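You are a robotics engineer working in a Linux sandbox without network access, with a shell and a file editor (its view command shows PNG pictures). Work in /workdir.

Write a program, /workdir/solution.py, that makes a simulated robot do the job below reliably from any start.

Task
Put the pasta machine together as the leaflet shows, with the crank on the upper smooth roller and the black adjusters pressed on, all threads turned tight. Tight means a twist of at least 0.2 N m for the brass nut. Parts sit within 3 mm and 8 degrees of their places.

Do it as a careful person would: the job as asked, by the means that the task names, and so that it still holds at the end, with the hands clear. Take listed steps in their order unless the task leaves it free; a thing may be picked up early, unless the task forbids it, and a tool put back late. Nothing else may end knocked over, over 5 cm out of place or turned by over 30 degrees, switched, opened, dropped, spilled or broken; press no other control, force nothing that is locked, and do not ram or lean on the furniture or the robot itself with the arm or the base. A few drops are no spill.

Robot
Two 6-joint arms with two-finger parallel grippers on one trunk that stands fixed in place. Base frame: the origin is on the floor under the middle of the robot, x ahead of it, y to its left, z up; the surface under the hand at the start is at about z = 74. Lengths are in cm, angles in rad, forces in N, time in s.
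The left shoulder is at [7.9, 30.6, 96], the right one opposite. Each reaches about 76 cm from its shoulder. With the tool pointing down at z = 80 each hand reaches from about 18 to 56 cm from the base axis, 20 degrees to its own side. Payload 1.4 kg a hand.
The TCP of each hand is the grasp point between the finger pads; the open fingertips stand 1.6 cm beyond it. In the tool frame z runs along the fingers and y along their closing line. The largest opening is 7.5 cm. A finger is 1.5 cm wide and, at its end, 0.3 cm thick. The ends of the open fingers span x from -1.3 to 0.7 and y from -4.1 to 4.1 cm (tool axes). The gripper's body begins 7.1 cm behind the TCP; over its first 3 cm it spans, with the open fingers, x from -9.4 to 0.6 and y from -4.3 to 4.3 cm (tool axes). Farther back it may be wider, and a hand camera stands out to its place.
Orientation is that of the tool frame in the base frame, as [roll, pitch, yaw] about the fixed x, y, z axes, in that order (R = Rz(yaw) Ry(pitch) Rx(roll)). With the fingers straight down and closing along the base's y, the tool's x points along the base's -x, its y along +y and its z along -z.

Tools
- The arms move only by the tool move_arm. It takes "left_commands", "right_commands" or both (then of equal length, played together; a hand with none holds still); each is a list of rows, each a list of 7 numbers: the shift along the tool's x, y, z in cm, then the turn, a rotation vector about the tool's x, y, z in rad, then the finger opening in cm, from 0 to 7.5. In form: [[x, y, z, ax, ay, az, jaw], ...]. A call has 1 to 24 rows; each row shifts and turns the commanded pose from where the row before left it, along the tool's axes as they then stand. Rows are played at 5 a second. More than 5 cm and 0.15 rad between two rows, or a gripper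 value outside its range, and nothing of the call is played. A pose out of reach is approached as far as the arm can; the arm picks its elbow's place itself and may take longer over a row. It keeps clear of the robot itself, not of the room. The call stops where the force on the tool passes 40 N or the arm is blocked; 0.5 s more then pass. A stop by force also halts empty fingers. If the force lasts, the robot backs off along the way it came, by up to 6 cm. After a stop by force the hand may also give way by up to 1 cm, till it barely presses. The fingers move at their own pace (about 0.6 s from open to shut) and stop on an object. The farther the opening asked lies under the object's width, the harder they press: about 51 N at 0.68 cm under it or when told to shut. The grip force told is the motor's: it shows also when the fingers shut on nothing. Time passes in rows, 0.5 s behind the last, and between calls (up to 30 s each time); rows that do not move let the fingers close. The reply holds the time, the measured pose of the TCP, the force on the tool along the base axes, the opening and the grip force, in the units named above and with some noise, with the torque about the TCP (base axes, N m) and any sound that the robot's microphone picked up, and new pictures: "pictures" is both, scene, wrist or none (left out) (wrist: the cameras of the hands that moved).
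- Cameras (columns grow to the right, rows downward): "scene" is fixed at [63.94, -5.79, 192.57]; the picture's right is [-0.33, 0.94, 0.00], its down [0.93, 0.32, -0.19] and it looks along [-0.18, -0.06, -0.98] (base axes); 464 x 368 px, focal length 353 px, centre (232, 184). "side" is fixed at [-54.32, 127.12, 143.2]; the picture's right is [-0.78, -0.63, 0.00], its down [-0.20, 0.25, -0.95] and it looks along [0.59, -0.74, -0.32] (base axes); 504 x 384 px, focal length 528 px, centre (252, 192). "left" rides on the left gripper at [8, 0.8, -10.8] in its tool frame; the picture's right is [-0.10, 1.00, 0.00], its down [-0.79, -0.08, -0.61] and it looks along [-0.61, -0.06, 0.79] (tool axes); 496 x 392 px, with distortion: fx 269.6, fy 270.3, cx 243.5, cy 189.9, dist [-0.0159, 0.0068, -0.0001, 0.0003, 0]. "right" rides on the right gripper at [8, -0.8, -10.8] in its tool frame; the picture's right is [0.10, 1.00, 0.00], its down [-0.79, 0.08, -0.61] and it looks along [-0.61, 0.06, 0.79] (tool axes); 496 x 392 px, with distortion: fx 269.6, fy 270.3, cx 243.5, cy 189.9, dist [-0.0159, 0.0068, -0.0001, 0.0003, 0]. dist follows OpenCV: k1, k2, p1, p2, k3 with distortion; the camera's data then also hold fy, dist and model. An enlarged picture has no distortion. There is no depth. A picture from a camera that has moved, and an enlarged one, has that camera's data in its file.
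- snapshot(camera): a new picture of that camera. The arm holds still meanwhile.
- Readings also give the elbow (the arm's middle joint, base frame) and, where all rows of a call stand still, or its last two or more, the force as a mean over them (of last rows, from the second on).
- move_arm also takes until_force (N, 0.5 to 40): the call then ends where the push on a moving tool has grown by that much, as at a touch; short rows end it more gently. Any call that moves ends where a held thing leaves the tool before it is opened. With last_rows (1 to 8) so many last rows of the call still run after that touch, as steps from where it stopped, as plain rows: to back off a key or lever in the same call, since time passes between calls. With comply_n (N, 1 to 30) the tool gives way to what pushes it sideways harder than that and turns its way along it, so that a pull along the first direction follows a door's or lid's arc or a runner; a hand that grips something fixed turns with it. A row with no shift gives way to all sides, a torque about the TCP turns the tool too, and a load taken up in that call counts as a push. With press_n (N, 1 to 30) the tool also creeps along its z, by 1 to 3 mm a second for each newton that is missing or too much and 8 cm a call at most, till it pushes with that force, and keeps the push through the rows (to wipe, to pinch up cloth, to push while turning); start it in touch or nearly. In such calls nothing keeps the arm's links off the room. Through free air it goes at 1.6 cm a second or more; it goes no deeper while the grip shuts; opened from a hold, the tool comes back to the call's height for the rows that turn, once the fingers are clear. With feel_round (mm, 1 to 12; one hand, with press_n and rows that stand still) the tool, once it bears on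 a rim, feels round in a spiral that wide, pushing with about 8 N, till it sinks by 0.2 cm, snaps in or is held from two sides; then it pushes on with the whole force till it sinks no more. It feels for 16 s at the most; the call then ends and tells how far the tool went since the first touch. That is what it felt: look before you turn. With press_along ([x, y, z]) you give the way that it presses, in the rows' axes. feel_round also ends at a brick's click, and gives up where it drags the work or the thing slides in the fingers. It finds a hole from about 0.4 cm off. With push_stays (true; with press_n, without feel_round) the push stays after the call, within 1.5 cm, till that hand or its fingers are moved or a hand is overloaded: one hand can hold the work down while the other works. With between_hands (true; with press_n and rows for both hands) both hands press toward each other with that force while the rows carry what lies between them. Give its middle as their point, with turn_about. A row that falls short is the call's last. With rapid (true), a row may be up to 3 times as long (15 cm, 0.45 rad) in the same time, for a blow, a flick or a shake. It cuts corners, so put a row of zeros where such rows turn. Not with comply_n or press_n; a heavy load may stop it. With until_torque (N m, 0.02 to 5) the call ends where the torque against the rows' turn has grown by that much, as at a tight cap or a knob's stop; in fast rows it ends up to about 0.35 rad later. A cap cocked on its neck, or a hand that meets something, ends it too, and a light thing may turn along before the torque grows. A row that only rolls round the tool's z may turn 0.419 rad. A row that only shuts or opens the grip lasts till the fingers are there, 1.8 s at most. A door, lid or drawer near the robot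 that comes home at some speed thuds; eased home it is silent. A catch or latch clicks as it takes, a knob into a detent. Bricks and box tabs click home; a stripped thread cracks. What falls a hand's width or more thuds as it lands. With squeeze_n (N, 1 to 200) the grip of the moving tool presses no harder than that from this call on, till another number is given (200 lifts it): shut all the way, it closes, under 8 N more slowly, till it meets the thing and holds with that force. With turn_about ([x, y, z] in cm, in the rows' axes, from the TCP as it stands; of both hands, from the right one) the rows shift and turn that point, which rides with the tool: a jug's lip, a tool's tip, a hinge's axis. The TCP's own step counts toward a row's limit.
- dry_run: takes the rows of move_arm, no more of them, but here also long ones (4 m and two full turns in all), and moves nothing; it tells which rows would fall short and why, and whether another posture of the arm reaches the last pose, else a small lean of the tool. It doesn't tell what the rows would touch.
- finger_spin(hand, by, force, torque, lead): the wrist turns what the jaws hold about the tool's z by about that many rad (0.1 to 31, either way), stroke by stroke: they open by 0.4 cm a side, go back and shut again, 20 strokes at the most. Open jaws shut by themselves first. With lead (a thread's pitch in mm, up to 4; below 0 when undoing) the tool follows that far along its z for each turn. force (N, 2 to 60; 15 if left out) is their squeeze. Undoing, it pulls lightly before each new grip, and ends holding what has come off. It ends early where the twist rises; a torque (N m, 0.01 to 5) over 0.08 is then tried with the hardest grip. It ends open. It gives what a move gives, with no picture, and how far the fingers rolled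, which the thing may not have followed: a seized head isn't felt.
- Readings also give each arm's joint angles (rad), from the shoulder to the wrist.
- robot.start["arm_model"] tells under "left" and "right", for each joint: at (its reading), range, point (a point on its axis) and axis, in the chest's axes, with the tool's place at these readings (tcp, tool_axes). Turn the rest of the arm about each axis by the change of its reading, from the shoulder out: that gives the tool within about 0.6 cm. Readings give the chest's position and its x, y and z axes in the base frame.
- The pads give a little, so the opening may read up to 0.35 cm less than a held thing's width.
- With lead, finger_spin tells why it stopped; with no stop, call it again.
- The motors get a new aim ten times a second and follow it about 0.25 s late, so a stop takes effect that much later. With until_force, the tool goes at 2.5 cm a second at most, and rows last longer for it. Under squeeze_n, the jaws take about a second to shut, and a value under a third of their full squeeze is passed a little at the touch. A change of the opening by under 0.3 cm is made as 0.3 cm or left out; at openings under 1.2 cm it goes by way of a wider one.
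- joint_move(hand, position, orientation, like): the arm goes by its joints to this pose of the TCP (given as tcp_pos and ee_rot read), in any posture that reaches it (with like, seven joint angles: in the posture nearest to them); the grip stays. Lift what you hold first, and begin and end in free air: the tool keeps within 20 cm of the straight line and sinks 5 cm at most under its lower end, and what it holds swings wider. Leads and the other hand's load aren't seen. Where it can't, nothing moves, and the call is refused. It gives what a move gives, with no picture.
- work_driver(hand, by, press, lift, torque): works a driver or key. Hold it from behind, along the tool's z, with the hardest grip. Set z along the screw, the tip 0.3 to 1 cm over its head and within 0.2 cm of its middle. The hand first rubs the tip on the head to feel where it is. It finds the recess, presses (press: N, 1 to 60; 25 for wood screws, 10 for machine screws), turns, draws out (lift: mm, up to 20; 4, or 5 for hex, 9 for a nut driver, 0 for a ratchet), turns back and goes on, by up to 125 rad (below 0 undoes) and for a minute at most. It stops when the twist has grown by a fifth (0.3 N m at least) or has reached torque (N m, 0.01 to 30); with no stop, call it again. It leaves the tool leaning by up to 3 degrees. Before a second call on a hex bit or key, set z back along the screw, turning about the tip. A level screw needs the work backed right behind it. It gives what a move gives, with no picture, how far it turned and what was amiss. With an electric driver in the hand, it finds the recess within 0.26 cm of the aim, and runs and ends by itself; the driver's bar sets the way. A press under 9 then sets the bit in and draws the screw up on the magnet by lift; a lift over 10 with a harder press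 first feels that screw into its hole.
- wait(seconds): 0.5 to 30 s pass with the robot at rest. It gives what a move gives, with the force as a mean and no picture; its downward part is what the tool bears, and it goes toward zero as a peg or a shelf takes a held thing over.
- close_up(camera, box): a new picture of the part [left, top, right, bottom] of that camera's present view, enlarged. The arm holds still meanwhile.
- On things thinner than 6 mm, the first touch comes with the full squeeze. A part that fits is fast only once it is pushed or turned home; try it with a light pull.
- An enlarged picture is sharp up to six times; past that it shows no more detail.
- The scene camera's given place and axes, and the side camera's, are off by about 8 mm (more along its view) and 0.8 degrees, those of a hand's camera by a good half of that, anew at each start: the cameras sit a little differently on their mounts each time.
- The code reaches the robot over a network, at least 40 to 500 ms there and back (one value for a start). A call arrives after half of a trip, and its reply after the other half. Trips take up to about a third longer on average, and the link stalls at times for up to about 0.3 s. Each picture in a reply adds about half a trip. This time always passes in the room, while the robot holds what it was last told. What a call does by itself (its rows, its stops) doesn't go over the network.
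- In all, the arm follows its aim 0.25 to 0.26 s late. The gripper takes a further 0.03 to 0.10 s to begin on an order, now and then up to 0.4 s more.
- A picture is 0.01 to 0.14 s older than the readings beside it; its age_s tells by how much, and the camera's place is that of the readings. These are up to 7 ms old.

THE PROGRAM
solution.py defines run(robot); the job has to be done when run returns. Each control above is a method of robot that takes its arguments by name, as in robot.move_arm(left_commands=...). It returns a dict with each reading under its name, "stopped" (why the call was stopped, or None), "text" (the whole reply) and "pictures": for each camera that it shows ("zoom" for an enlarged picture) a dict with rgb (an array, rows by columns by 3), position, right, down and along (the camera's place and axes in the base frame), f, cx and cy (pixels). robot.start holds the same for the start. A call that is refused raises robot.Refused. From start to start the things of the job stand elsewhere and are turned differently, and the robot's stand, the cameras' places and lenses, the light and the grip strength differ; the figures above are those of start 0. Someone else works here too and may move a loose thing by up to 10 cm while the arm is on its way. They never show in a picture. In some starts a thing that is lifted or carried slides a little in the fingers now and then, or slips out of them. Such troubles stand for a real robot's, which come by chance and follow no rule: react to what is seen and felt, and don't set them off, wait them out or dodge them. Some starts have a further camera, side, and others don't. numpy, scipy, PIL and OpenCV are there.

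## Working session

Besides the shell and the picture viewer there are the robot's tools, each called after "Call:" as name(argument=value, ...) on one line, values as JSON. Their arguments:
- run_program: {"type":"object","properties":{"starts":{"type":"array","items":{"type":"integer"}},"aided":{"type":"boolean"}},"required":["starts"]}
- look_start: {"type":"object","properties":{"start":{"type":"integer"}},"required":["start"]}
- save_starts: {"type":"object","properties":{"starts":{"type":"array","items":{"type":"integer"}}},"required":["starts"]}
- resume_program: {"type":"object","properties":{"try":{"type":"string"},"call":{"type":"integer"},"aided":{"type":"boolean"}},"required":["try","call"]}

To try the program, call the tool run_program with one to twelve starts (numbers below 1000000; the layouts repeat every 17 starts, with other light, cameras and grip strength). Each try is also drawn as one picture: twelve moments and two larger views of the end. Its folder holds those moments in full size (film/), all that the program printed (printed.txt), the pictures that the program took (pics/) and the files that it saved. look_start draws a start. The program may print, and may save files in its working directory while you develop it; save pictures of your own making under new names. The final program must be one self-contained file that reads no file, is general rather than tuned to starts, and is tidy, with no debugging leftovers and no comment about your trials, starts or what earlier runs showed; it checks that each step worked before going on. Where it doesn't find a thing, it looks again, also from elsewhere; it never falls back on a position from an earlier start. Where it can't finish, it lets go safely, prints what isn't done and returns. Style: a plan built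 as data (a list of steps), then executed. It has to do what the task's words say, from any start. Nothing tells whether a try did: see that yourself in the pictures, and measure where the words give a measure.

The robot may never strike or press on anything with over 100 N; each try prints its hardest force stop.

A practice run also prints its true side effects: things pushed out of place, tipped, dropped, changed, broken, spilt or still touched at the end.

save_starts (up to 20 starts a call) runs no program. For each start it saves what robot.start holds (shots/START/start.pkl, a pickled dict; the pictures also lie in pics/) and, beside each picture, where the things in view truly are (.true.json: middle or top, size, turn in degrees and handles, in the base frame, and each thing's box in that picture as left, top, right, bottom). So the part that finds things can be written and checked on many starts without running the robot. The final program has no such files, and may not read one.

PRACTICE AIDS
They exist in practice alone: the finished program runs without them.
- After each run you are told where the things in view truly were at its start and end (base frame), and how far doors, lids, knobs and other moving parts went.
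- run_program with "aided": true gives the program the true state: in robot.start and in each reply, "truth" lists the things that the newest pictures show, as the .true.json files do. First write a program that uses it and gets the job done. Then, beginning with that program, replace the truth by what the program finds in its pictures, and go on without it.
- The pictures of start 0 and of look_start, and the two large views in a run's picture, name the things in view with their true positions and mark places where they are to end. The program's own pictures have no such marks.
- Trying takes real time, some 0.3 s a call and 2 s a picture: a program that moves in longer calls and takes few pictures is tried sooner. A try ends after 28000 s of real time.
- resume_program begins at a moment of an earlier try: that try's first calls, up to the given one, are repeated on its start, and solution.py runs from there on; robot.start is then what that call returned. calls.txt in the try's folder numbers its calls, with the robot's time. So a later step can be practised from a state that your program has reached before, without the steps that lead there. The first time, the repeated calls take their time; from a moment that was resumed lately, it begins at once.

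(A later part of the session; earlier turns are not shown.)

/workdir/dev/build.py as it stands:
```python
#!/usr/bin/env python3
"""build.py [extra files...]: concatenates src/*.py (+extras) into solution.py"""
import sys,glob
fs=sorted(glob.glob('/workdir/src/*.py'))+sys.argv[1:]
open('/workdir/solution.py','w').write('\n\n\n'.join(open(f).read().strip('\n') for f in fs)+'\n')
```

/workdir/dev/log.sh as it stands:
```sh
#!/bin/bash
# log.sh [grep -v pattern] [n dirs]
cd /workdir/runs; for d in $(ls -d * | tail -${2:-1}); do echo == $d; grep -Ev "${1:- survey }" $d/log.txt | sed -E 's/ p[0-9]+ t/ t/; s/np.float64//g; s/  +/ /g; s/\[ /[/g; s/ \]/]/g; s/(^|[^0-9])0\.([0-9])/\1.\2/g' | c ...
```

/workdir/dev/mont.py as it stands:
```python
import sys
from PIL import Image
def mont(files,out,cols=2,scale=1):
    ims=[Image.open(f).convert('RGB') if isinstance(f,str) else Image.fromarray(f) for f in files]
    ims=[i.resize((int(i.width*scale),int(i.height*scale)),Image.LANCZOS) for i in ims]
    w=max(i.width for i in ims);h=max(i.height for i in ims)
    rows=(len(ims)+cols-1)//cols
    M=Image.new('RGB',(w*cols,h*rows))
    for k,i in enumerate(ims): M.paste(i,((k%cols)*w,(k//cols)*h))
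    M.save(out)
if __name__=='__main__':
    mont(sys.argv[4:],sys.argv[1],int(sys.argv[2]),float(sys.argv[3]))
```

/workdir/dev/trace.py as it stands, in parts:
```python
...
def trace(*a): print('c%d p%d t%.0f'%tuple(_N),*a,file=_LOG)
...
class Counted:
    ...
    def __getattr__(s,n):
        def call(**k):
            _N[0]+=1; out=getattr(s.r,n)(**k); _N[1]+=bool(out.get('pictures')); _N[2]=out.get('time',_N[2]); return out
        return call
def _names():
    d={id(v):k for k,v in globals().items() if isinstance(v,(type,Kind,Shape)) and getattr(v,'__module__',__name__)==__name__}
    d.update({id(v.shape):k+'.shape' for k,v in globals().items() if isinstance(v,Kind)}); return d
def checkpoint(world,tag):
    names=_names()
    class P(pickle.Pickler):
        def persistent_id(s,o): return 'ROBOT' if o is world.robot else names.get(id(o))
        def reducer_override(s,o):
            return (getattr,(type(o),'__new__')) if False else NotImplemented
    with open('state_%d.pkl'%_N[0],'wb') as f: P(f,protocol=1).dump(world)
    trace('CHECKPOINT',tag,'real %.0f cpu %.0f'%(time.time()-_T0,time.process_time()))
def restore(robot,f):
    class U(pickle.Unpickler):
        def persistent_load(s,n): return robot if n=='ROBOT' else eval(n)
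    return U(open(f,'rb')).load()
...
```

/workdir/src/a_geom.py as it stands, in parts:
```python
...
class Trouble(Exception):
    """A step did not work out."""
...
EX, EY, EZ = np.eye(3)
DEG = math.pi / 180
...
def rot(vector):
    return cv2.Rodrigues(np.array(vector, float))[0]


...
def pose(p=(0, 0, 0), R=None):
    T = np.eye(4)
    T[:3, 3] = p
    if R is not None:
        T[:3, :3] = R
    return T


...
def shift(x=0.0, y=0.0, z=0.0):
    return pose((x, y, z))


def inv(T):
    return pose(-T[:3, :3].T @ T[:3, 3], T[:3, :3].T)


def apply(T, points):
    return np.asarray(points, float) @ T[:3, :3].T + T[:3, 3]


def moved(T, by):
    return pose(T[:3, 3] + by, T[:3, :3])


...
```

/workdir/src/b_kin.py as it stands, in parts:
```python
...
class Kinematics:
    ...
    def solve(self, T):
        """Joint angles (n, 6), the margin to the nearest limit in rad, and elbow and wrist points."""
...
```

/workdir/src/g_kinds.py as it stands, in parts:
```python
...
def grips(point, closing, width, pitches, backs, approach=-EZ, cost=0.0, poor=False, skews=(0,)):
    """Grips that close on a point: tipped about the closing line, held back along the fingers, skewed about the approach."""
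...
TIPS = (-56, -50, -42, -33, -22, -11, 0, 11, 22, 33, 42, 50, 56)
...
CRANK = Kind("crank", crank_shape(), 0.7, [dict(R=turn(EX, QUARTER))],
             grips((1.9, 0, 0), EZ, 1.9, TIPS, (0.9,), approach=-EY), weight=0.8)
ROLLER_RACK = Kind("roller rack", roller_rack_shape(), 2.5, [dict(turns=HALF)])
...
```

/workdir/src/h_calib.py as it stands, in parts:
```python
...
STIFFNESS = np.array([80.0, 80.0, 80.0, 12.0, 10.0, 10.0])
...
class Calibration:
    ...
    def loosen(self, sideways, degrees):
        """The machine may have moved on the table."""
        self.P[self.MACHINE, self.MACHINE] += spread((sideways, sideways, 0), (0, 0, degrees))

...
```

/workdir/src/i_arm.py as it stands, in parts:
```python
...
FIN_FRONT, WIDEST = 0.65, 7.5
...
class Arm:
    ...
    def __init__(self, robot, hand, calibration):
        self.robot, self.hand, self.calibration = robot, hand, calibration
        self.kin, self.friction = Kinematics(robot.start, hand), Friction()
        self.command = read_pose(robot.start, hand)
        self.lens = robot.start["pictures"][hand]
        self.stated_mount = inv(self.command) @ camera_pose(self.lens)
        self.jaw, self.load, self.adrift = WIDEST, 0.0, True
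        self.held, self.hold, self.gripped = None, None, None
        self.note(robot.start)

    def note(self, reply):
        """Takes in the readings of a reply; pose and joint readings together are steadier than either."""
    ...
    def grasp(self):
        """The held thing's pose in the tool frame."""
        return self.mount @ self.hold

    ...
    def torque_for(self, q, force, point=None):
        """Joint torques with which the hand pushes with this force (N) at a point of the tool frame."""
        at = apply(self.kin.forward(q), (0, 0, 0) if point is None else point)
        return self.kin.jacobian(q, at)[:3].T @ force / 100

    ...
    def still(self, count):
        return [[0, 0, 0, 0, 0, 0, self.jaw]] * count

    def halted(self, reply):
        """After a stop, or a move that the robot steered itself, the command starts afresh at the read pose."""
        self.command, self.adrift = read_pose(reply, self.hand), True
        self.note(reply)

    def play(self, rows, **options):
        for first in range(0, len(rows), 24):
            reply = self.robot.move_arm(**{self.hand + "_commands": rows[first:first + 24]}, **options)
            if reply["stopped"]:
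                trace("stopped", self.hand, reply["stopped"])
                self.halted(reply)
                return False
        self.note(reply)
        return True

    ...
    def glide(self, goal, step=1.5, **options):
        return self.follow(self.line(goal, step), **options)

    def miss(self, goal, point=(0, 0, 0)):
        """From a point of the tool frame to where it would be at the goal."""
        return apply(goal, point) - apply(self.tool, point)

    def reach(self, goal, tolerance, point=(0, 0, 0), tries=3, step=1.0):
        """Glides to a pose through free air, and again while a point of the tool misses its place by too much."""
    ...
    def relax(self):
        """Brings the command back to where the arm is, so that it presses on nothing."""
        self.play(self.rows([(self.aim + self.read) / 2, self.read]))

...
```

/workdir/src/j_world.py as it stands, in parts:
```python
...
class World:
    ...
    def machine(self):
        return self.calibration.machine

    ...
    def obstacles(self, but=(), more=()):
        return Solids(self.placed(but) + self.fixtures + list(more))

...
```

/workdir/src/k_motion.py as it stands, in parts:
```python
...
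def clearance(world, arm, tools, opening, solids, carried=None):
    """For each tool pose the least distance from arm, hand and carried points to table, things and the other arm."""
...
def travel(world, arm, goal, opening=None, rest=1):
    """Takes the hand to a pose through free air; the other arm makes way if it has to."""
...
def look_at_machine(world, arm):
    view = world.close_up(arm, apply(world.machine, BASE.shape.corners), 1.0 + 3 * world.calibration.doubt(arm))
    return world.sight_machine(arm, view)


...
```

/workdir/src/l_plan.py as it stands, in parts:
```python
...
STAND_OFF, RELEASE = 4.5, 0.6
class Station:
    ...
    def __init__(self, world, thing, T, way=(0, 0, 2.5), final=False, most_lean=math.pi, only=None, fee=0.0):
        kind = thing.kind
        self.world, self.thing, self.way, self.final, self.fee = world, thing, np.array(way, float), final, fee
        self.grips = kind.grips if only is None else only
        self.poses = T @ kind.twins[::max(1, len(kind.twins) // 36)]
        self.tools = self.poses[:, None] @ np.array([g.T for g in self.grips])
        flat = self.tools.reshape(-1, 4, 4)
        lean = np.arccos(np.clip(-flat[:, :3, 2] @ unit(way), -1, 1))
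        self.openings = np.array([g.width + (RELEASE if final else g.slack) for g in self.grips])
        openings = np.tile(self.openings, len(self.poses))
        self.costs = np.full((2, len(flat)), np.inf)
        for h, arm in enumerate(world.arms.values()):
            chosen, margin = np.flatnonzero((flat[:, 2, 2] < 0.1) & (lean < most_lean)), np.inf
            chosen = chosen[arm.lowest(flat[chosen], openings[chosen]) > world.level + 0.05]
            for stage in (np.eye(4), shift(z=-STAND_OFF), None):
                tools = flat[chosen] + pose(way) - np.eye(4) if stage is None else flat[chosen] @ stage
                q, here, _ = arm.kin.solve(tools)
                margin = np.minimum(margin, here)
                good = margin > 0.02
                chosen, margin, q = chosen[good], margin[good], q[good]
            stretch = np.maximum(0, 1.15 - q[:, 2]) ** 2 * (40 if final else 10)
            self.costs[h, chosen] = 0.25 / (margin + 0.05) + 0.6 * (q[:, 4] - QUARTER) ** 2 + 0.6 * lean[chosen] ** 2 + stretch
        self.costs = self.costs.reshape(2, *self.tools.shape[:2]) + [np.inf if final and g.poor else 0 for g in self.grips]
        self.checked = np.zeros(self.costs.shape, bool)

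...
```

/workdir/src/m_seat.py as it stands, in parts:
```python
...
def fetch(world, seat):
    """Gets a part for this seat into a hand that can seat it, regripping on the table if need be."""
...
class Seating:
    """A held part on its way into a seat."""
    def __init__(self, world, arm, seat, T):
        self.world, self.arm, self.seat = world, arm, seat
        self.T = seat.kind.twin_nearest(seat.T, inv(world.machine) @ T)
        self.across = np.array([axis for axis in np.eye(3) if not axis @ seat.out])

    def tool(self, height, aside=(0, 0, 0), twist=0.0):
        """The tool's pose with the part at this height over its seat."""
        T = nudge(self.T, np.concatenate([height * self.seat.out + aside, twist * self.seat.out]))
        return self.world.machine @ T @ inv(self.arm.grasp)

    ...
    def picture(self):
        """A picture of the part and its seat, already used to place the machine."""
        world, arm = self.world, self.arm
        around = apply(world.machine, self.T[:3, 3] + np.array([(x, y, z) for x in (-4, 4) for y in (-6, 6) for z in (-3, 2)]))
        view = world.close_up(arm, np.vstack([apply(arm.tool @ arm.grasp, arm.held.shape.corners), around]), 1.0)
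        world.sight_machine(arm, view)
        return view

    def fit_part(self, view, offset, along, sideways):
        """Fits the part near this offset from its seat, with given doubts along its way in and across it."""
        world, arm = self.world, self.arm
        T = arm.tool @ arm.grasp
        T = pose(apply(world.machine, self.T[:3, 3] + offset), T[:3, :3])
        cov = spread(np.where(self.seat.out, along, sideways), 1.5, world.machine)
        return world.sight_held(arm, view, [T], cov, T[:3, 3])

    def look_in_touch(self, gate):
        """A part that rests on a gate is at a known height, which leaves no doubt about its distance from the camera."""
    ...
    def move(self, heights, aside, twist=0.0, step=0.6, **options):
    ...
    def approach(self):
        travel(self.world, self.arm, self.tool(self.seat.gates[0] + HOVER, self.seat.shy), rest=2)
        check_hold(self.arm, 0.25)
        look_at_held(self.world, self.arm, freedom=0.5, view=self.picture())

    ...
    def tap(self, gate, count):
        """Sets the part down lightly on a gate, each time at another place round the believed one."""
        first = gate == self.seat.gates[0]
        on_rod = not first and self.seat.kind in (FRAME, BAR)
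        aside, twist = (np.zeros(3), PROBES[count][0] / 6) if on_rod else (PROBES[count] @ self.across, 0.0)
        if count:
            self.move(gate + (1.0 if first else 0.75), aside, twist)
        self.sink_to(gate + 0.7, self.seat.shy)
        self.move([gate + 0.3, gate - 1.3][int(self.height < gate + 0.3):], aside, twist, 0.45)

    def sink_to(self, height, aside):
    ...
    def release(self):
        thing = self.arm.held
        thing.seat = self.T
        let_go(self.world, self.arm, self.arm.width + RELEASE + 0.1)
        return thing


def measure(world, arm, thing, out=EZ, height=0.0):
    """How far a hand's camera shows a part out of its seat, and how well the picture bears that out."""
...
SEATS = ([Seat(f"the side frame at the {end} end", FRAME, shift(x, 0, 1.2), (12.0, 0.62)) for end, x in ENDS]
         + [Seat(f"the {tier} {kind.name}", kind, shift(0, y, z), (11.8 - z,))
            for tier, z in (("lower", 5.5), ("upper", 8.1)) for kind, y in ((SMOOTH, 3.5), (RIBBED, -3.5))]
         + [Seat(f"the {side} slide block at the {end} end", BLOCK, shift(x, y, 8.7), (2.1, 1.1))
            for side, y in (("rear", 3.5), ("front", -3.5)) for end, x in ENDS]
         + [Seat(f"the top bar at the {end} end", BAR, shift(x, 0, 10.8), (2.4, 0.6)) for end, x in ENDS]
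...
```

```bash
cd /workdir; dev/log.sh ' sight ' | cut -c1-170
```

```text
== 032_start20
c3 t1232 thing adjuster score .83 [.16 -.02 -.01] turn 5.9 [47.73 -33.74 75.24]
c3 t1232 pick right adjuster off .28 5.9 room .54 margin .92
c8 t1240 held adjuster support .89 seen 84 [.01 .02 .01] [-.08 .03 .05] width 2.27
c10 t1245 held adjuster support .91 seen 84 [-.01 0. 0.] [-.02 .03 .01] width 2.27
c12 t1249 put adjuster [-.07 .16 -.04]
c17 t1256 thing adjuster score .85 [.06 .32 -.07] turn 1.1 [39.48 -35.55 75.74]
c17 t1256 pick right adjuster off .35 1.1 room 1.32 margin .78
c23 t1265 held adjuster support .84 seen 132 [0. .02 .02] [.36 .05 -.01] width 2.25
c23 t1265 grasp [[-.0, -1.0, -.0, -.05], [-1.0, .0, .01, .0], [-.01, .0, -1.0, 2.96], [.0, .0, .0, 1.0]] q [-.28 .52 1.94 .69 1.57 1.28]
c26 t1275 held adjuster support .79 seen 100 [-.02 .01 .02] [-.01 -.11 -0.] width 2.25
c26 t1275 CHECKPOINT hover real 57 cpu 4
c27 t1278 move [1.3 -.3] [0. 0. 0.] .0 -> [-.12 -.09 .9] [.38 .01 .25] [-.2, 1.2, 9.4]
c28 t1278 held adjuster support .80 seen 93 [-.01 .01 .01] [-0. .03 0.] width 2.25
c28 t1278 in touch [-.19 -.16 .89] [.35 .07 .3]
c29 t1279 move 2.0 [0. 0. 0.] .0 -> [-.29 -.09 2.04] [.4 .25 .33] [-2.4, -1.3, -1.1]
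c30 t1282 move [1.3 -.3] [0. 0. 0.] .0 -> [-.19 -.16 .88] [.28 .05 .29] [.0, 2.4, 10.5]
c31 t1282 held adjuster support .79 seen 95 [-.02 0. .01] [-.01 0. 0.] width 2.25
c31 t1282 in touch [-.21 -.18 .87] [.28 .05 .28]
c32 t1284 move 2.0 [0. 0. 0.] .0 -> [-.3 -.08 2.11] [.33 .18 .41] [-3.2, -1.5, -.5]
c33 t1286 move [1.3 -.3] [0. 0. 0.] .0 -> [-.26 -.04 .89] [.48 .04 .39] [.4, 1.9, 10.4]
c34 t1286 held adjuster support .80 seen 92 [-.01 0. .01] [-.05 0. -0.] width 2.25
c34 t1286 in touch [-.27 -.05 .88] [.45 .01 .39]
c34 t1286 CHECKPOINT touch real 88 cpu 4
c35 t1288 move .6754358371990243 [0. 0. 0.] .0 -> [-.33 -.13 .84] [.08 .1 .49] [-2.5, -.4, 4.6]
c35 t1288 5 True []
c36 t1288 held adjuster support .32 seen 110 [-0. -.01 -.21] [-.54 .16 -0.] width 2.25
c36 t1288 seen [-.01 0. 1.06]
c37 t1289 move .6450126965326171 [0. 0. 0.] .0 -> [-.35 -.09 .86] [.2 .14 .32] [.5, 1.2, 13.1]
c37 t1289 10 True []
c38 t1289 held adjuster support .31 seen 107 [-0. -0. -.06] [-.23 .15 0.] width 2.25
c38 t1289 seen [-0. 0. .92]
c39 t1291 move .655636067527172 [0. 0. 0.] .0 -> [-.42 .02 .91] [.42 .24 .53] [-.2, .6, 16.9]
c39 t1291 15 True []
c40 t1291 held adjuster support .27 seen 106 [-0. -0. -.05] [-.07 .07 0.] width 2.25
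c40 t1291 seen [-0. -0. .87]
c41 t1292 move .6219802243897192 [0. 0. 0.] .0 -> [-.32 -.14 .74] [.06 .12 .42] [-1.0, .6, 21.1]
c41 t1292 20 True []
c42 t1292 held adjuster support .38 seen 111 [-0. -.01 -.2] [-.62 .17 -0.] width 2.25
c42 t1292 seen [-.01 0. .98]
c43 t1293 move .5790681162886184 [0. 0. 0.] .0 -> [-.26 -.21 .59] [-.14 -.09 .57] [-2.4, .6, 25.7]
c43 t1293 25 True []
c44 t1293 held adjuster support .39 seen 109 [-0. -.01 -.23] [-.46 .24 -0.] width 2.25
c44 t1293 seen [-.01 -0. 1.06]
c45 t1295 stopped right stopped in row 3 (right hand): the arm was blocked; the commanded pose is now the measured one
c45 t1295 move .6257491701097184 [0. 0. 0.] .0 -> [-.24 -.06 .75] [.12 .05 .32] [-.6, .9, 4.0]
c45 t1295 30 False ['stops so far: 1', 'stopped in row 3 (right hand): the arm was blocked; the commanded pose is now the measured one']
c46 t1295 held adjuster support .35 seen 107 [-0. -.01 -.15] [-.47 .12 -0.] width 2.25
c46 t1295 seen [-.01 0. .93]
c50 t1299 measure adjuster support .86 seen 148 [0. -0. .01] [.2 .18 0.]
c50 t1299 CHECKPOINT done real 142 cpu 5
c50 t1299 END real 142 cpu 5
```

```bash
cd /workdir; d=runs/032_start20/ov; python3 dev/mont.py /tmp/a.png 3 0.9 $d/0026_machine.jpg $d/0028_machine.jpg $d/0028_held.jpg $d/0044_machine.jpg $d/0044_held.jpg $d/0050_measure.jpg
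```

```text
(no output)
```

View /tmp/a.png

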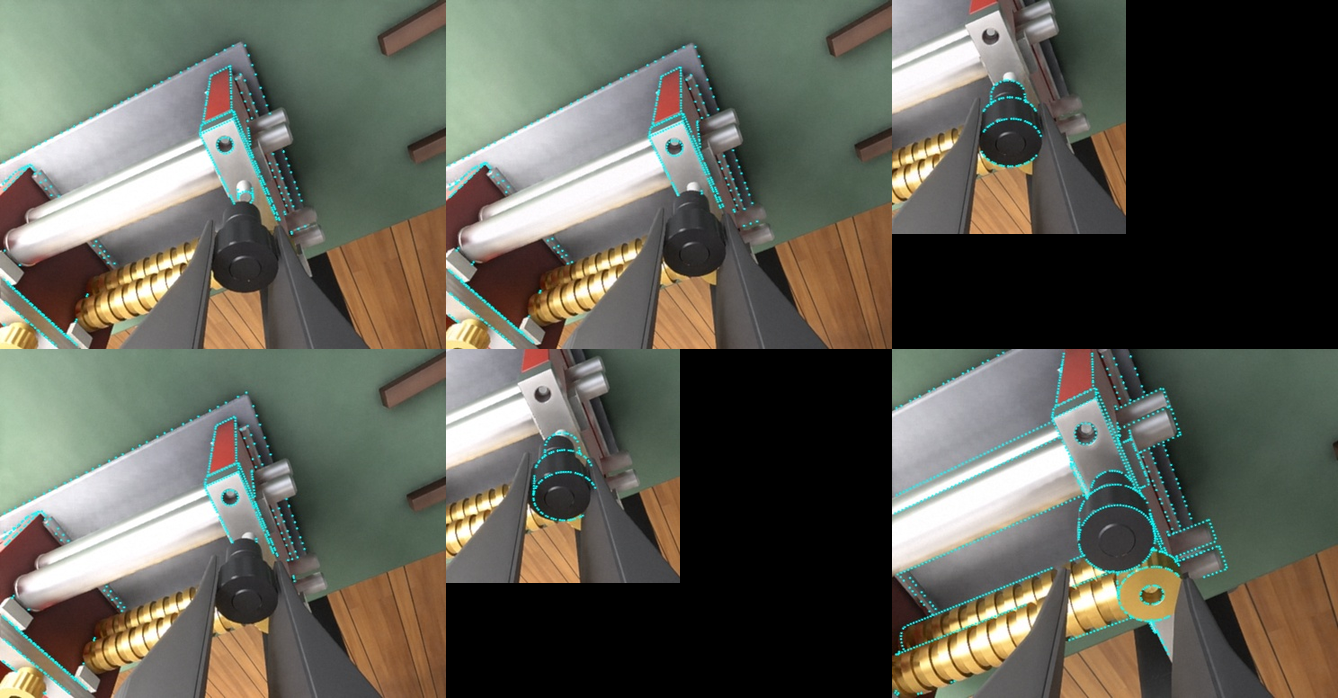

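```bash
cd /workdir; python3 - <<'EOF'
p='src/m_seat.py'; s=open(p).read()
s=s.replace("""        if count:
            self.move(gate + (1.0 if first else 0.75), aside, twist)
        self.sink_to(gate + 0.7, self.seat.shy)
        self.move([gate + 0.3, gate - 1.3][int(self.height < gate + 0.3):], aside, twist, 0.45)
""","""        if count and first:
            self.bias = np.clip(self.bias + 0.5 * (self.aside - self.target), -0.3, 0.3)
        self.target, aside = aside, aside - self.bias * first
        if count:
            self.move(gate + (1.0 if first else 0.75), aside, twist, free=first)
        self.sink_to(gate + 0.7, self.seat.shy)
        self.move([gate + 0.3, gate - 1.2][int(self.height < gate + 0.3):], aside, twist, 0.45)
""")
s=s.replace("""if not axis @ seat.out])
""","""if not axis @ seat.out])
        self.target, self.bias = np.zeros(3), np.zeros(3)
""")
open(p,'w').write(s)
p='dev/trace.py'; s=open(p).read()
s=s.replace("_N[2]=out.get('time',_N[2]); return out","""_N[2]=out.get('time',_N[2])
            odd=[l for l in out.get('text','').split('\\n') if l and not l.startswith(('time','left_','right_','chest','stops so','picture','zoom','camera'))]
            if odd and n!='close_up' and n!='snapshot': trace('TEXT',odd,[k for k in out if not k.startswith(('time','left_','right_','chest','pictures','text','stop'))])
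            return out""")
open(p,'w').write(s)
EOF
cat > /tmp/x.py <<'EOF'
def main(robot):
    world=restore(robot,'/workdir/runs/032_start20/state_26.pkl')
    seat=SEATS[16]; arm=world.arms['right']; s=Seating(world,arm,seat,arm.tool@arm.grasp)
    for k in range(6):
        s.tap(1.0,k); s.look_in_touch(1.0 if s.height>.75 else s.height)
        if np.linalg.norm(s.aside)<.1 or s.height<.7: break
    checkpoint(world,'touch')
    for f in (5,10,15,20,24):
        ok=s.move(s.height-.2,np.zeros(3),force=(0,0,-f),point=arm.grasp[:3,3],rest=2)
        v=s.picture(); b=s.fit_part(v,np.array([0,0,min(1,max(0,s.height))]),.4,.04); trace('   seen',(inv(world.machine)@b.T-s.T)[:3,3])
        if not ok: break
    measure(world,arm,s.release()); checkpoint(world,'done')
EOF
python3 dev/build.py dev/trace.py /tmp/x.py
```

```text
(no output)
```

Call:
resume_program(try="032_start20", call=718)

```text
start 20: the program ran to its end; ended at 1293 s after 19 calls; force stops 0; side effects: none; picture: runs/033_start20/film.png
truly, at the start (base frame, cm): machine base middle [57.3, 5.9, 80.6], turned -92.0 degrees; smooth roller middle [44.0, 38.6, 76.6], turned -85.0 degrees; ribbed roller middle [50.5, 39.1, 76.6], turned -85.0 degrees; smooth roller middle [63.4, 46.7, 75.5], turned 43.0 degrees; ribbed roller middle [37.5, 38.0, 76.6], turned -85.0 degrees; slide block middle [40.6, 24.5, 75.0], turned -6.0 degrees; slide block middle [45.8, 10.5, 75.0], turned -22.0 degrees; side frame middle [60.2, -20.1, 79.9], turned -93.0 degrees; top bar middle [43.3, -20.8, 76.3], turned -88.0 degrees; slide block middle [44.4, -9.0, 75.0], turned 2.0 degrees; slide block middle [44.4, 19.4, 75.0], turned -94.0 degrees; side frame middle [59.9, -27.0, 79.9],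 turned -93.0 degrees; top bar middle [41.9, -26.8, 76.3], turned -103.0 degrees; gear guard middle [66.6, 26.5, 79.4], turned 119.0 degrees; crank handle middle [40.8, 1.5, 75.0], turned -90.0 degrees; brass nut middle [56.2, -12.5, 74.9], turned -134.0 degrees
truly, at the end (base frame, cm): machine base middle [45.2, 1.8, 80.6], turned -94.0 degrees; smooth roller middle [48.6, -0.9, 79.5], turned -94.0 degrees; ribbed roller middle [41.7, -0.2, 82.1], turned -93.0 degrees; smooth roller middle [48.6, -0.8, 82.1], turned -93.0 degrees; ribbed roller middle [41.6, -0.2, 79.5], turned -94.0 degrees; slide block middle [49.2, 8.1, 83.6], turned 86.0 degrees; slide block middle [48.2, -8.6, 83.6], turned 86.0 degrees; side frame middle [45.6, 8.3, 80.3], turned -94.0 degrees; top bar middle [44.6, -8.3, 85.8], turned -94.0 degrees; slide block middle [42.2, 8.5, 83.6], turned -94.0 degrees; slide block middle [41.2, -8.1, 83.6], turned -94.0 degrees; side frame middle [44.6, -8.3, 80.3], turned -94.0 degrees; top bar middle [45.6, 8.2, 85.8], turned -94.0 degrees; gear guard middle [45.9, 11.3, 80.6], turned -94.0 degrees; crank handle middle [42.3, -45.5, 75.0], turned 150.0 degrees; brass nut middle [44.6, -8.3, 86.9], turned 61.0 degrees
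```

```bash
cd /workdir; dev/log.sh ' sight ' | cut -c1-200
```

```text
== 033_start20
c1 t1277 TEXT ["right joints allow a turn about the tool's z of: [1.396, .0]"] ["right joints allow a turn about the tool's z of"]
c1 t1277 move [1.3 -.2] [0. 0. 0.] .0 -> [-.15 -.07 .89] [.17 .01 .23] [.4, 1.5, 10.8]
c2 t1277 held adjuster support .73 seen 95 [-.01 .01 .01] [.04 -.09 -0.] width 2.25
c2 t1277 in touch [-.19 -.07 .98] [.06 .15 .26]
c3 t1279 TEXT ["right joints allow a turn about the tool's z of: [.873, .0]"] ["right joints allow a turn about the tool's z of"]
c3 t1279 move 2.0 [.09 .04 0.] .0 -> [-.17 -.08 1.98] [-.05 .11 .38] [-.5, .8, -.2]
c4 t1282 TEXT ["right joints allow a turn about the tool's z of: [1.396, .0]"] ["right joints allow a turn about the tool's z of"]
c4 t1282 move [1.3 -.2] [.09 .04 0.] .0 -> [.04 .07 .17] [.31 -.53 .13] [.2, .2, 1.5]
c5 t1282 held adjuster support .74 seen 91 [.02 -0. .01] [.36 .06 0.] width 2.25
c5 t1282 in touch [.03 .1 .15] [.55 -.24 .13]
c5 t1282 CHECKPOINT touch real 67 cpu 1
c6 t1283 TEXT ["right joints allow a turn about the tool's z of: [1.222, .0]"] ["right joints allow a turn about the tool's z of"]
c6 t1283 move -.04559092607947762 [0. 0. 0.] .0 -> [-.01 .04 .08] [.38 -.13 .18] [-3.0, -.8, 4.5]
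c7 t1283 held adjuster support .77 seen 90 [-0. -.01 .09] [-.25 .43 .01] width 2.25
c7 t1283 seen [-.01 0. 0.]
c8 t1284 TEXT ["right joints allow a turn about the tool's z of: [1.222, .0]"] ["right joints allow a turn about the tool's z of"]
c8 t1284 move -.11405920209550474 [0. 0. 0.] .0 -> [-.02 .07 .07] [.31 -.17 .1] [-.5, -.5, 9.6]
c9 t1284 held adjuster support .76 seen 91 [-0. -.02 .09] [-.37 .42 .01] width 2.25
c9 t1284 seen [-.01 .01 -.02]
c10 t1286 TEXT ["right joints allow a turn about the tool's z of: [1.396, .0]"] ["right joints allow a turn about the tool's z of"]
c10 t1286 move -.1281969125908045 [0. 0. 0.] .0 -> [-.15 .18 .14] [.58 .09 .15] [.6, -.6, 16.0]
c11 t1286 held adjuster support .68 seen 92 [-0. -.01 .07] [-.71 .26 0.] width 2.25
c11 t1286 seen [-.01 .01 -.04]
c12 t1287 TEXT ["right joints allow a turn about the tool's z of: [1.396, .0]", 'heard: snap'] ["right joints allow a turn about the tool's z of", 'heard']
c12 t1287 move -.16867999211855428 [0. 0. 0.] .0 -> [.04 -.02 -.09] [-0. -.16 .03] [-.3, -.9, 20.5]
c13 t1287 held adjuster support .81 seen 89 [-.01 -0. .1] [.17 .16 0.] width 2.25
c13 t1287 seen [-0. -0. -.1]
c14 t1289 TEXT ["right joints allow a turn about the tool's z of: [1.745, .0]"] ["right joints allow a turn about the tool's z of"]
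c14 t1289 move -.24988470885428066 [0. 0. 0.] .0 -> [-.01 -.04 -.07] [.17 -.07 .08] [-1.0, .2, 25.0]
c15 t1289 held adjuster support .75 seen 90 [-0. -0. .05] [.11 .2 0.] width 2.25
c15 t1289 seen [-.01 -0. -.05]
c16 t1290 TEXT ["right joints allow a turn about the tool's z of: [1.222, .0]"] ["right joints allow a turn about the tool's z of"]
c17 t1291 TEXT ["right joints allow a turn about the tool's z of: [1.222, .0]"] ["right joints allow a turn about the tool's z of"]
c18 t1293 TEXT ["right joints allow a turn about the tool's z of: [.349, .0]"] ["right joints allow a turn about the tool's z of"]
c19 t1293 measure adjuster support .84 seen 148 [0. -0. -.05] [.19 .18 -0.]
c19 t1293 CHECKPOINT done real 103 cpu 2
c19 t1293 END real 103 cpu 2
```

```bash
cd /workdir; sed -i "s/'stops so','picture'/'stops so','left joints','right joints','picture'/" dev/trace.py; python3 - <<'EOF'
p='/workdir/dev/trace.py'; s=open(p).read()
s=s.replace("""trace('TEXT',odd,[k for k in out if not k.startswith(('time','left_','right_','chest','pictures','text','stop'))])""","trace('TEXT',odd,repr(out.get('heard')))")
open(p,'w').write(s)
p='/workdir/src/g_kinds.py'; s=open(p).read()
s=s.replace("grips((1.9, 0, 0), EZ, 1.9, TIPS, (0.9,), approach=-EY), weight=0.8)","grips((1.7, 0, 0), EZ, 1.9, TIPS, (0.8,), approach=-EY), weight=0.8)")
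open(p,'w').write(s)
EOF
cat > /tmp/x.py <<'EOF'
def main(robot):
    world=restore(robot,'/workdir/runs/033_start20/state_5.pkl')
    seat=SEATS[16]; arm=world.arms['right']; s=Seating(world,arm,seat,arm.tool@arm.grasp)
    trace(arm.q,arm.kin.limits.T)
    for k in range(2):
        r=robot.move_arm(right_commands=arm.still(20),press_n=30,push_stays=True); arm.note(r); trace(r['right_wrist_force'],r['stopped'],s.place,r['right_grip_width'])
    arm.halted(r)
    measure(world,arm,s.release())
    seat=SEATS[17]
    arm,T=fetch(world,seat); s=Seating(world,arm,seat,T)
    trace('grasp',arm.grasp.round(2).tolist(),'q',arm.q)
    s.approach(); checkpoint(world,'hover')
    for k in range(12):
        s.tap(2.1,k); s.look_in_touch(2.1 if s.height>1.7 else s.height)
        if s.height<1.5: break
    s.move(.3,s.aside/2); s.move(-.7,s.aside/2)
    checkpoint(world,'touch')
    for f in (3,6,9,12):
        ok=s.move(s.height-.2,np.zeros(3),force=-f*world.machine[:3,0],point=arm.grasp[:3,3],rest=2)
        v=s.picture(); b=s.fit_part(v,np.array([min(2,max(0,s.height)),0,0]),.4,.04); trace('   seen',(inv(world.machine)@b.T-s.T)[:3,3],world.machine[:3,3])
        if not ok: break
    measure(world,arm,s.release(),EX); robot.wait(seconds=3); checkpoint(world,'done')
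EOF
python3 dev/build.py dev/trace.py /tmp/x.py
```

```text
(no output)
```

Call:
resume_program(try="033_start20", call=723)

```text
start 20: the program ran to its end; ended at 1316 s after 18 calls; force stops 1, the hardest at 55 N; side effects: none; picture: runs/034_start20/film.png
truly, at the start (base frame, cm): machine base middle [57.3, 5.9, 80.6], turned -92.0 degrees; smooth roller middle [44.0, 38.6, 76.6], turned -85.0 degrees; ribbed roller middle [50.5, 39.1, 76.6], turned -85.0 degrees; smooth roller middle [63.4, 46.7, 75.5], turned 43.0 degrees; ribbed roller middle [37.5, 38.0, 76.6], turned -85.0 degrees; slide block middle [40.6, 24.5, 75.0], turned -6.0 degrees; slide block middle [45.8, 10.5, 75.0], turned -22.0 degrees; side frame middle [60.2, -20.1, 79.9], turned -93.0 degrees; top bar middle [43.3, -20.8, 76.3], turned -88.0 degrees; slide block middle [44.4, -9.0, 75.0], turned 2.0 degrees; slide block middle [44.4, 19.4, 75.0], turned -94.0 degrees; side frame middle [59.9, -27.0, 79.9], turned -93.0 degrees; top bar middle [41.9, -26.8, 76.3], turned -103.0 degrees; gear guard middle [66.6, 26.5, 79.4], turned 119.0 degrees; crank handle middle [40.8, 1.5, 75.0], turned -90.0 degrees; brass nut middle [56.2, -12.5, 74.9], turned -134.0 degrees
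truly, at the end (base frame, cm): machine base middle [45.2, 1.8, 80.6], turned -94.0 degrees; smooth roller middle [48.6, -0.9, 79.5], turned -93.0 degrees; ribbed roller middle [41.7, -0.2, 82.1], turned -93.0 degrees; smooth roller middle [48.6, -0.8, 82.1], turned -93.0 degrees; ribbed roller middle [41.6, -0.2, 79.5], turned -93.0 degrees; slide block middle [49.2, 8.1, 83.6], turned 86.0 degrees; slide block middle [48.2, -8.6, 83.6], turned 86.0 degrees; side frame middle [45.6, 8.3, 80.3], turned -94.0 degrees; top bar middle [44.6, -8.3, 85.8], turned -94.0 degrees; slide block middle [42.2, 8.5, 83.6], turned -94.0 degrees; slide block middle [41.2, -8.1, 83.6], turned -94.0 degrees; side frame middle [44.6, -8.3, 80.3], turned -94.0 degrees; top bar middle [45.6, 8.2, 85.8], turned -94.0 degrees; gear guard middle [45.9, 11.3, 80.6], turned -94.0 degrees; crank handle middle [45.0, -47.0, 75.0], turned 141.0 degrees; brass nut middle [44.6, -8.3, 86.9], turned 61.0 degrees
CRASH
```

```bash
cd /workdir; dev/log.sh ' sight ' | cut -c1-300
```

```text
== 034_start20
c0 t0 [.58 .76 1.14 1.25 1.59 -1.99] [[-2.58 -1.54 .03 -1.54 .03 -2.06]
 [3.02 2.06 3.05 1.54 3.11 2.06]]
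c1 t1286 TEXT ['heard: snap'] 'snap'
c1 t1286 [-9.5, .7, 28.6] None [.13 .26 -.55] 2.25
c2 t1291 [-9.7, 2.0, 30.6] None [.18 .19 -1.08] 2.25
c4 t1293 TEXT ['stopped in row 2 (right hand): the force on the tool passed its limit at 55 N (the readings are from after the stop); the commanded pose is now the measured one'] None
c4 t1293 stopped right stopped in row 2 (right hand): the force on the tool passed its limit at 55 N (the readings are from after the stop); the commanded pose is now the measured one
c6 t1295 measure adjuster support .86 seen 149 [0. -0. -.08] [.2 .17 -0.]
c10 t1304 thing crank score .54 [.2 -.23 -.13] turn .1 [42.32 -45.12 74.97]
c10 t1304 pick right crank off .33 .1 room -.08 margin .65
c18 t1316 Traceback (most recent call last):
 File "solution.py", line 2537, in run
 try: main(Counted(robot))
 ~~~~^^^^^^^^^^^^^^^^
 File "solution.py", line 2564, in main
 arm,T=fetch(world,seat); s=Seating(world,arm,seat,T)
 ~~~~~^^^^^^^^^^^^
 File "solution.py", line 2111, in fetch
 if pick(world, use(world, arm), thing, T, grip):
 ~~~~^^^^^^^^^^^^^^^^^^^^^^^^^^^^^^^^^^^^^^^^
 File "solution.py", line 2024, in pick
 raise Lost(f"the fingers missed the {kind.name}")
<run_path>.Lost: the fingers missed the crank

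c18 t1316 END real 86 cpu 1
```

```bash
cd /workdir; d=runs/034_start20/ov; ls $d; sed -n '/^72[4-9]\|^7[34]/p' runs/034_start20/calls.txt | tr '\n' ';'; python3 dev/mont.py /tmp/a.png 2 1.3 $d/0010_crank.jpg runs/034_start20/film/11*
```

```text
0006_measure.jpg
0006_measure.pkl
0010_crank.jpg
0010_crank.pkl
73 130.3 s close_up;74 131.9 s move_arm;724 1286.5 s move_arm;725 1291.1 s move_arm;726 1292.0 s move_arm;727 1292.8 s move_arm;728 1294.8 s move_arm;729 1294.8 s close_up;730 1300.8 s move_arm;731 1302.7 s move_arm;732 1303.5 s joint_move;733 1303.5 s close_up;734 1305.9 s move_arm;735 1306.8 s move_arm;736 1308.6 s move_arm;737 1310.2 s move_arm;738 1312.0 s move_arm;739 1312.9 s move_arm;740 1314.0 s move_arm;741 1316.0 s move_arm;
```

View /tmp/a.png

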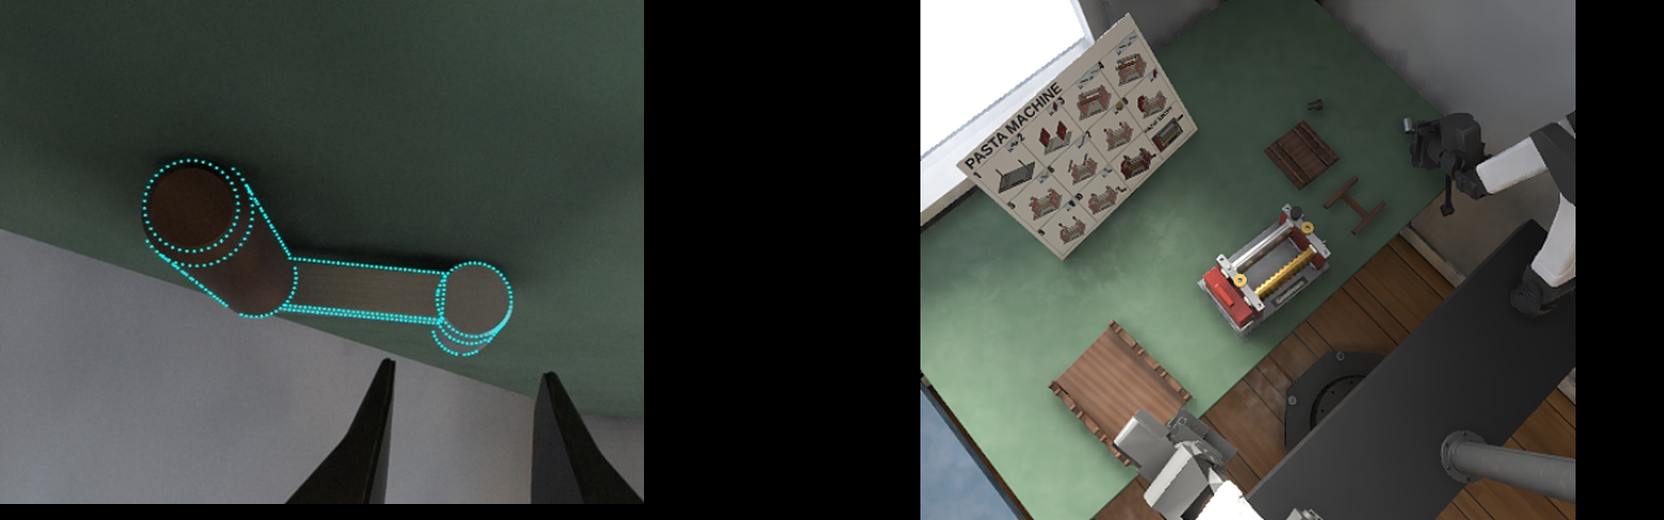

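```bash
cd /workdir; python3 - <<'EOF'
p='/workdir/src/g_kinds.py'; s=open(p).read()
s=s.replace("grips((1.7, 0, 0), EZ, 1.9, TIPS, (0.8,), approach=-EY), weight=0.8)","grips((5.6, 0, -5.5), EZ, 2.0, TIPS[2:-2], (0.8, 1.0), approach=-EY), weight=0.8, sure=0.6)")
open(p,'w').write(s)
p='/workdir/src/l_plan.py'; s=open(p).read()
s=s.replace("self.costs[h, chosen] = 0.25 / (margin + 0.05) +","self.costs[h, chosen] = 0.35 / (margin + 0.02) +")
open(p,'w').write(s)
p='/workdir/src/i_arm.py'; s=open(p).read()
s=s.replace("""**options)
            if reply["stopped"]:
                trace""","""**options)
            self.heard += str(reply.get("heard", ""))
            if reply["stopped"]:
                trace""")
s=s.replace("self.jaw, self.load, self.adrift = WIDEST, 0.0, True","self.jaw, self.load, self.adrift, self.heard = WIDEST, 0.0, True, \"\"")
open(p,'w').write(s)
open('/workdir/src/m_tpress.py','w').write('''# ---------------------------------------------------------------- pressing push fits home

TIP = np.array([0, 0, 1.6])


def press(arm, tool, way, point, forces):
    """Pushes harder step by step at a pose in touch; tells whether something snapped home."""
    arm.heard = ""
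    for force in forces:
        done = arm.glide(tool, free=False, force=force * way, point=point, rest=2)
        trace("  press", force, arm.reply[arm.hand + "_wrist_force"], arm.miss(tool, point), (arm.aim - arm.read) * 1e3)
        if not done or "snap" in arm.heard or "click" in arm.heard:
            break
    return "snap" in arm.heard or "click" in arm.heard


def pushing_pose(world, arms, point, way):
    """The arm and the tool pose with which shut fingertips push on a point with least give in the joints."""
    square = Rotation.align_vectors([way], [EZ])[0].as_matrix()
    leans = [np.eye(3)] + [rot(rot(EZ * a * DEG) @ EX * lean * DEG) for lean in (14, 28, 42) for a in range(0, 360, 30)]
    tools = np.array([pose(point, square @ lean @ rot(EZ * a * DEG)) @ shift(*-TIP) for lean in leans for a in range(0, 360, 20)])
    solids, options = world.obstacles(), []
    for arm in arms:
        q, margin, _ = arm.kin.solve(tools)
        margin = np.minimum(margin, arm.kin.margin(tools - pose(STAND_OFF * way) + np.eye(4)))
        chosen = np.flatnonzero(margin > 0.08)
        if len(chosen):
            room = np.minimum(*(clearance(world, arm, tools[chosen] - pose(back * way) + np.eye(4), 0.0, solids) for back in (1.2, STAND_OFF)))
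            for k in chosen[room > 0.7]:
                give = arm.torque_for(q[k], 20 * way, TIP) / STIFFNESS
                pressed = q[k] + 1.5 * give
                free = min(margin[k], (pressed - arm.kin.limits[:, 0]).min(), (arm.kin.limits[:, 1] - pressed).min(), pressed[2] - 0.5)
                if free > 0.03:
                    options.append((30 * np.linalg.norm(give) + 0.35 / free + 3 * (1 - tools[k, :3, 2] @ way), k, arm.hand, give))
    if not options:
        raise Trouble("no hand can get behind the part to push it")
    _, k, hand, give = min(options)
    trace("push pose", hand, tools[k][:3, :3].round(2).tolist(), "give", give, "q", world.arms[hand].kin.solve(tools[k])[0][0])
    return world.arms[hand], tools[k]


def touch(world, arms, point, way):
    """Sets shut fingertips on a point of the machine, from a direction; both are given in the machine's frame."""
    arm, tool = pushing_pose(world, arms, apply(world.machine, point), world.machine[:3, :3] @ way)
    own = inv(world.machine) @ tool
    travel(world, arm, world.machine @ moved(own, -STAND_OFF * way), 0.0, rest=2)
    look_at_machine(world, arm)
    arm.reach(world.machine @ moved(own, -0.8 * way), 0.15, TIP)
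    arm.glide(world.machine @ moved(own, 0.2 * way), 0.4, free=False)
    return arm, world.machine @ moved(own, 0.2 * way)


def draw_off(arm, way):
    arm.relax()
    arm.glide(moved(arm.tool, -STAND_OFF * way), 1.2, free=False)
''')
EOF
cat > /tmp/x.py <<'EOF'
def main(robot):
    world=restore(robot,'/workdir/runs/033_start20/state_19.pkl')
    for a in world.arms.values(): a.heard=''
    seat=SEATS[17]
    arm,T=fetch(world,seat); s=Seating(world,arm,seat,T)
    trace('grasp',arm.grasp.round(2).tolist(),'q',arm.q)
    s.approach(); checkpoint(world,'hover')
    for k in range(12):
        s.tap(2.1,k); s.look_in_touch(2.1 if s.height>1.7 else s.height)
        if s.height<1.5: break
    s.move(.3,s.aside/2); s.move(-.7,s.aside/2)
    checkpoint(world,'touch')
    way=-world.machine[:3,0]
    press(arm,s.tool(s.height-.2),way,arm.grasp[:3,3],(3,6))
    v=s.picture(); b=s.fit_part(v,np.array([min(2,max(0,s.height)),0,0]),.4,.04); trace('   seen',(inv(world.machine)@b.T-s.T)[:3,3],world.machine[:3,3])
    crank=s.release(); robot.wait(seconds=3); measure(world,arm,crank,EX); checkpoint(world,'released')
    crank.seat=shift(9.1,3.5,8.1); measure(world,arm,crank,EX)
    arm,tool=touch(world,[arm],(12.3,3.5,8.1),-EX); checkpoint(world,'touch2')
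    press(arm,tool,way,TIP,(4,8,12,16,20,24))
    draw_off(arm,way); world.calibration.loosen(1,3); look_at_machine(world,arm); measure(world,arm,crank,EX)
EOF
python3 dev/build.py dev/trace.py /tmp/x.py
```

```text
(no output)
```

Call:
resume_program(try="033_start20", call=737)

```text
start 20: the program ran to its end; ended at 1352 s after 39 calls; force stops 0; side effects: none; picture: runs/035_start20/film.png
truly, at the start (base frame, cm): machine base middle [57.3, 5.9, 80.6], turned -92.0 degrees; smooth roller middle [44.0, 38.6, 76.6], turned -85.0 degrees; ribbed roller middle [50.5, 39.1, 76.6], turned -85.0 degrees; smooth roller middle [63.4, 46.7, 75.5], turned 43.0 degrees; ribbed roller middle [37.5, 38.0, 76.6], turned -85.0 degrees; slide block middle [40.6, 24.5, 75.0], turned -6.0 degrees; slide block middle [45.8, 10.5, 75.0], turned -22.0 degrees; side frame middle [60.2, -20.1, 79.9], turned -93.0 degrees; top bar middle [43.3, -20.8, 76.3], turned -88.0 degrees; slide block middle [44.4, -9.0, 75.0], turned 2.0 degrees; slide block middle [44.4, 19.4, 75.0], turned -94.0 degrees; side frame middle [59.9, -27.0, 79.9], turned -93.0 degrees; top bar middle [41.9, -26.8, 76.3], turned -103.0 degrees; gear guard middle [66.6, 26.5, 79.4], turned 119.0 degrees; crank handle middle [40.8, 1.5, 75.0], turned -90.0 degrees; brass nut middle [56.2, -12.5, 74.9], turned -134.0 degrees
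truly, at the end (base frame, cm): machine base middle [45.2, 1.8, 80.6], turned -94.0 degrees; smooth roller middle [48.6, -0.9, 79.5], turned -94.0 degrees; ribbed roller middle [41.7, -0.2, 82.1], turned -93.0 degrees; smooth roller middle [48.6, -0.6, 82.1], turned -94.0 degrees; ribbed roller middle [41.6, -0.2, 79.5], turned -94.0 degrees; slide block middle [49.1, 8.1, 83.6], turned 86.0 degrees; slide block middle [48.1, -8.5, 83.6], turned 86.0 degrees; side frame middle [45.6, 8.3, 80.3], turned -94.0 degrees; top bar middle [44.6, -8.3, 85.8], turned -94.0 degrees; slide block middle [42.2, 8.5, 83.6], turned -94.0 degrees; slide block middle [41.2, -8.1, 83.6], turned -94.0 degrees; side frame middle [44.6, -8.3, 80.3], turned -94.0 degrees; top bar middle [45.6, 8.2, 85.8], turned -94.0 degrees; gear guard middle [45.9, 11.3, 80.6], turned -94.0 degrees; crank handle middle [47.8, -13.1, 79.2], turned -94.0 degrees; brass nut middle [44.6, -8.3, 86.9], turned 61.0 degrees
```

```bash
cd /workdir; dev/log.sh 'xxx' | cut -c1-250
```

```text
== 035_start20
c3 t1301 thing crank score .57 [.19 -.22 -.12] turn .4 [42.31 -45.12 74.98]
c3 t1301 pick right crank off .33 .4 room .13 margin .94
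c8 t1309 held crank support .73 seen 231 [.14 .04 .05] [-.47 .81 -.12] width 1.85
c8 t1309 grasp [[.92, -.38, .0, -4.99], [-.0, -.01, 1.0, 5.58], [-.38, -.92, -.01, 3.06], [.0, .0, .0, 1.0]] q [-.46 .47 2.09 .21 1.59 .04]
c10 t1314 sight right support .53 seen 404 strain .6 [0. -.03 .01] [-.02 -.02 -.07]
c10 t1314 held crank support .60 seen 227 [0. .01 -0.] [-.09 -.06 -.02] width 1.85
c10 t1314 held crank support .61 seen 230 [-.07 .04 .1] [1.02 -.28 -.64] width 1.85
c10 t1314 CHECKPOINT hover real 58 cpu 2
c11 t1317 move [2.4 .9] [0. 0. 0.] .0 -> [1.12 -.07 -.16] [.07 -.52 .22] [-3.3, -1.2, -1.4]
c12 t1317 sight right support .51 seen 537 strain 1.8 [0. -.02 .04] [.04 -.02 -.07]
c12 t1317 held crank support .64 seen 227 [.01 .01 .01] [-.03 .02 -.09] width 1.85
c12 t1317 in touch [1.13 -.07 -.14] [.08 -.51 .28]
c13 t1319 move .3 [0. -.03 -.07] .0 -> [.47 -.1 -.16] [.08 -.32 .34] [-2.8, -1.3, -1.0]
c14 t1320 move -.7 [0. -.05 -.08] .0 -> [-.19 -.01 -.15] [-.07 -.36 .2] [-3.0, -3.3, -.9]
c14 t1320 CHECKPOINT touch real 75 cpu 2
c15 t1321 press 3 [1.4, -4.3, -2.0] [.01 .17 .15] [18.06 -47.52 11.74 -47.54 -79.3 33.02]
c16 t1322 press 6 [1.8, -6.6, -2.3] [0. .12 .1] [32.43 -48.41 8.35 -69.62 -131.81 46.77]
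c17 t1322 sight right support .70 seen 598 strain 3.1 [-0. -.04 .07] [.01 .01 -.01]
c17 t1322 held crank support .64 seen 226 [-.11 -.01 .06] [.05 -.11 -.2] width 1.85
c17 t1322 seen [-.13 .01 -.02] [44.35 .59 74.11]
c22 t1331 measure crank support .25 seen 354 [.44 -.01 -0.] [-.13 .4 -.32]
c22 t1331 CHECKPOINT released real 100 cpu 2
c23 t1331 measure crank support .34 seen 302 [.44 -.01 -0.] [-.15 .11 -.41]
c23 t1331 push pose right [[-.9, .4, .15], [.23, .14, .96], [.36, .91, -.21]] give [.1 -0. -0. -0. -.02 .01] q [-.01 .96 1.8 -.21 .26 .99]
c25 t1336 sight right support .36 seen 408 strain 1.6 [-.08 .04 -0.] [-.01 .06 .05]
c29 t1342 CHECKPOINT touch2 real 114 cpu 3
c30 t1343 press 4 [-.4, -6.0, .7] [-.05 .25 -.06] [30.29 -3.33 19.18 -33.91 23.95 22.69]
c31 t1344 press 8 [-.9, -8.4, 4.1] [-.01 .21 -.08] [49.64 -3.09 4.21 -6.61 22.97 -7.06]
c32 t1346 press 12 [-1.1, -12.4, 2.8] [.03 .13 -.11] [68.07 -4.72 5.78 12.55 21.43 28.05]
c33 t1347 press 16 [1.3, -16.8, -1.1] [-.03 .08 -.18] [87.15 -32.76 17.51 -32.76 15.93 2.89]
c34 t1348 press 20 [-1.8, -21.0, 1.6] [-.01 .03 -.2] [106.38 29.33 2.15 17.45 13.02 31.84]
c35 t1349 press 24 [-2.4, -23.6, 2.5] [.03 -.01 -.19] [125.45 29.11 -8.95 3.05 10.08 9.01]
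c38 t1352 sight right support .81 seen 392 strain 12.3 [.05 -.3 .22] [.19 -.11 .74]
c39 t1352 measure crank support .61 seen 353 [.02 -.01 -.02] [-.33 .66 -.61]
c39 t1352 END real 150 cpu 3
```

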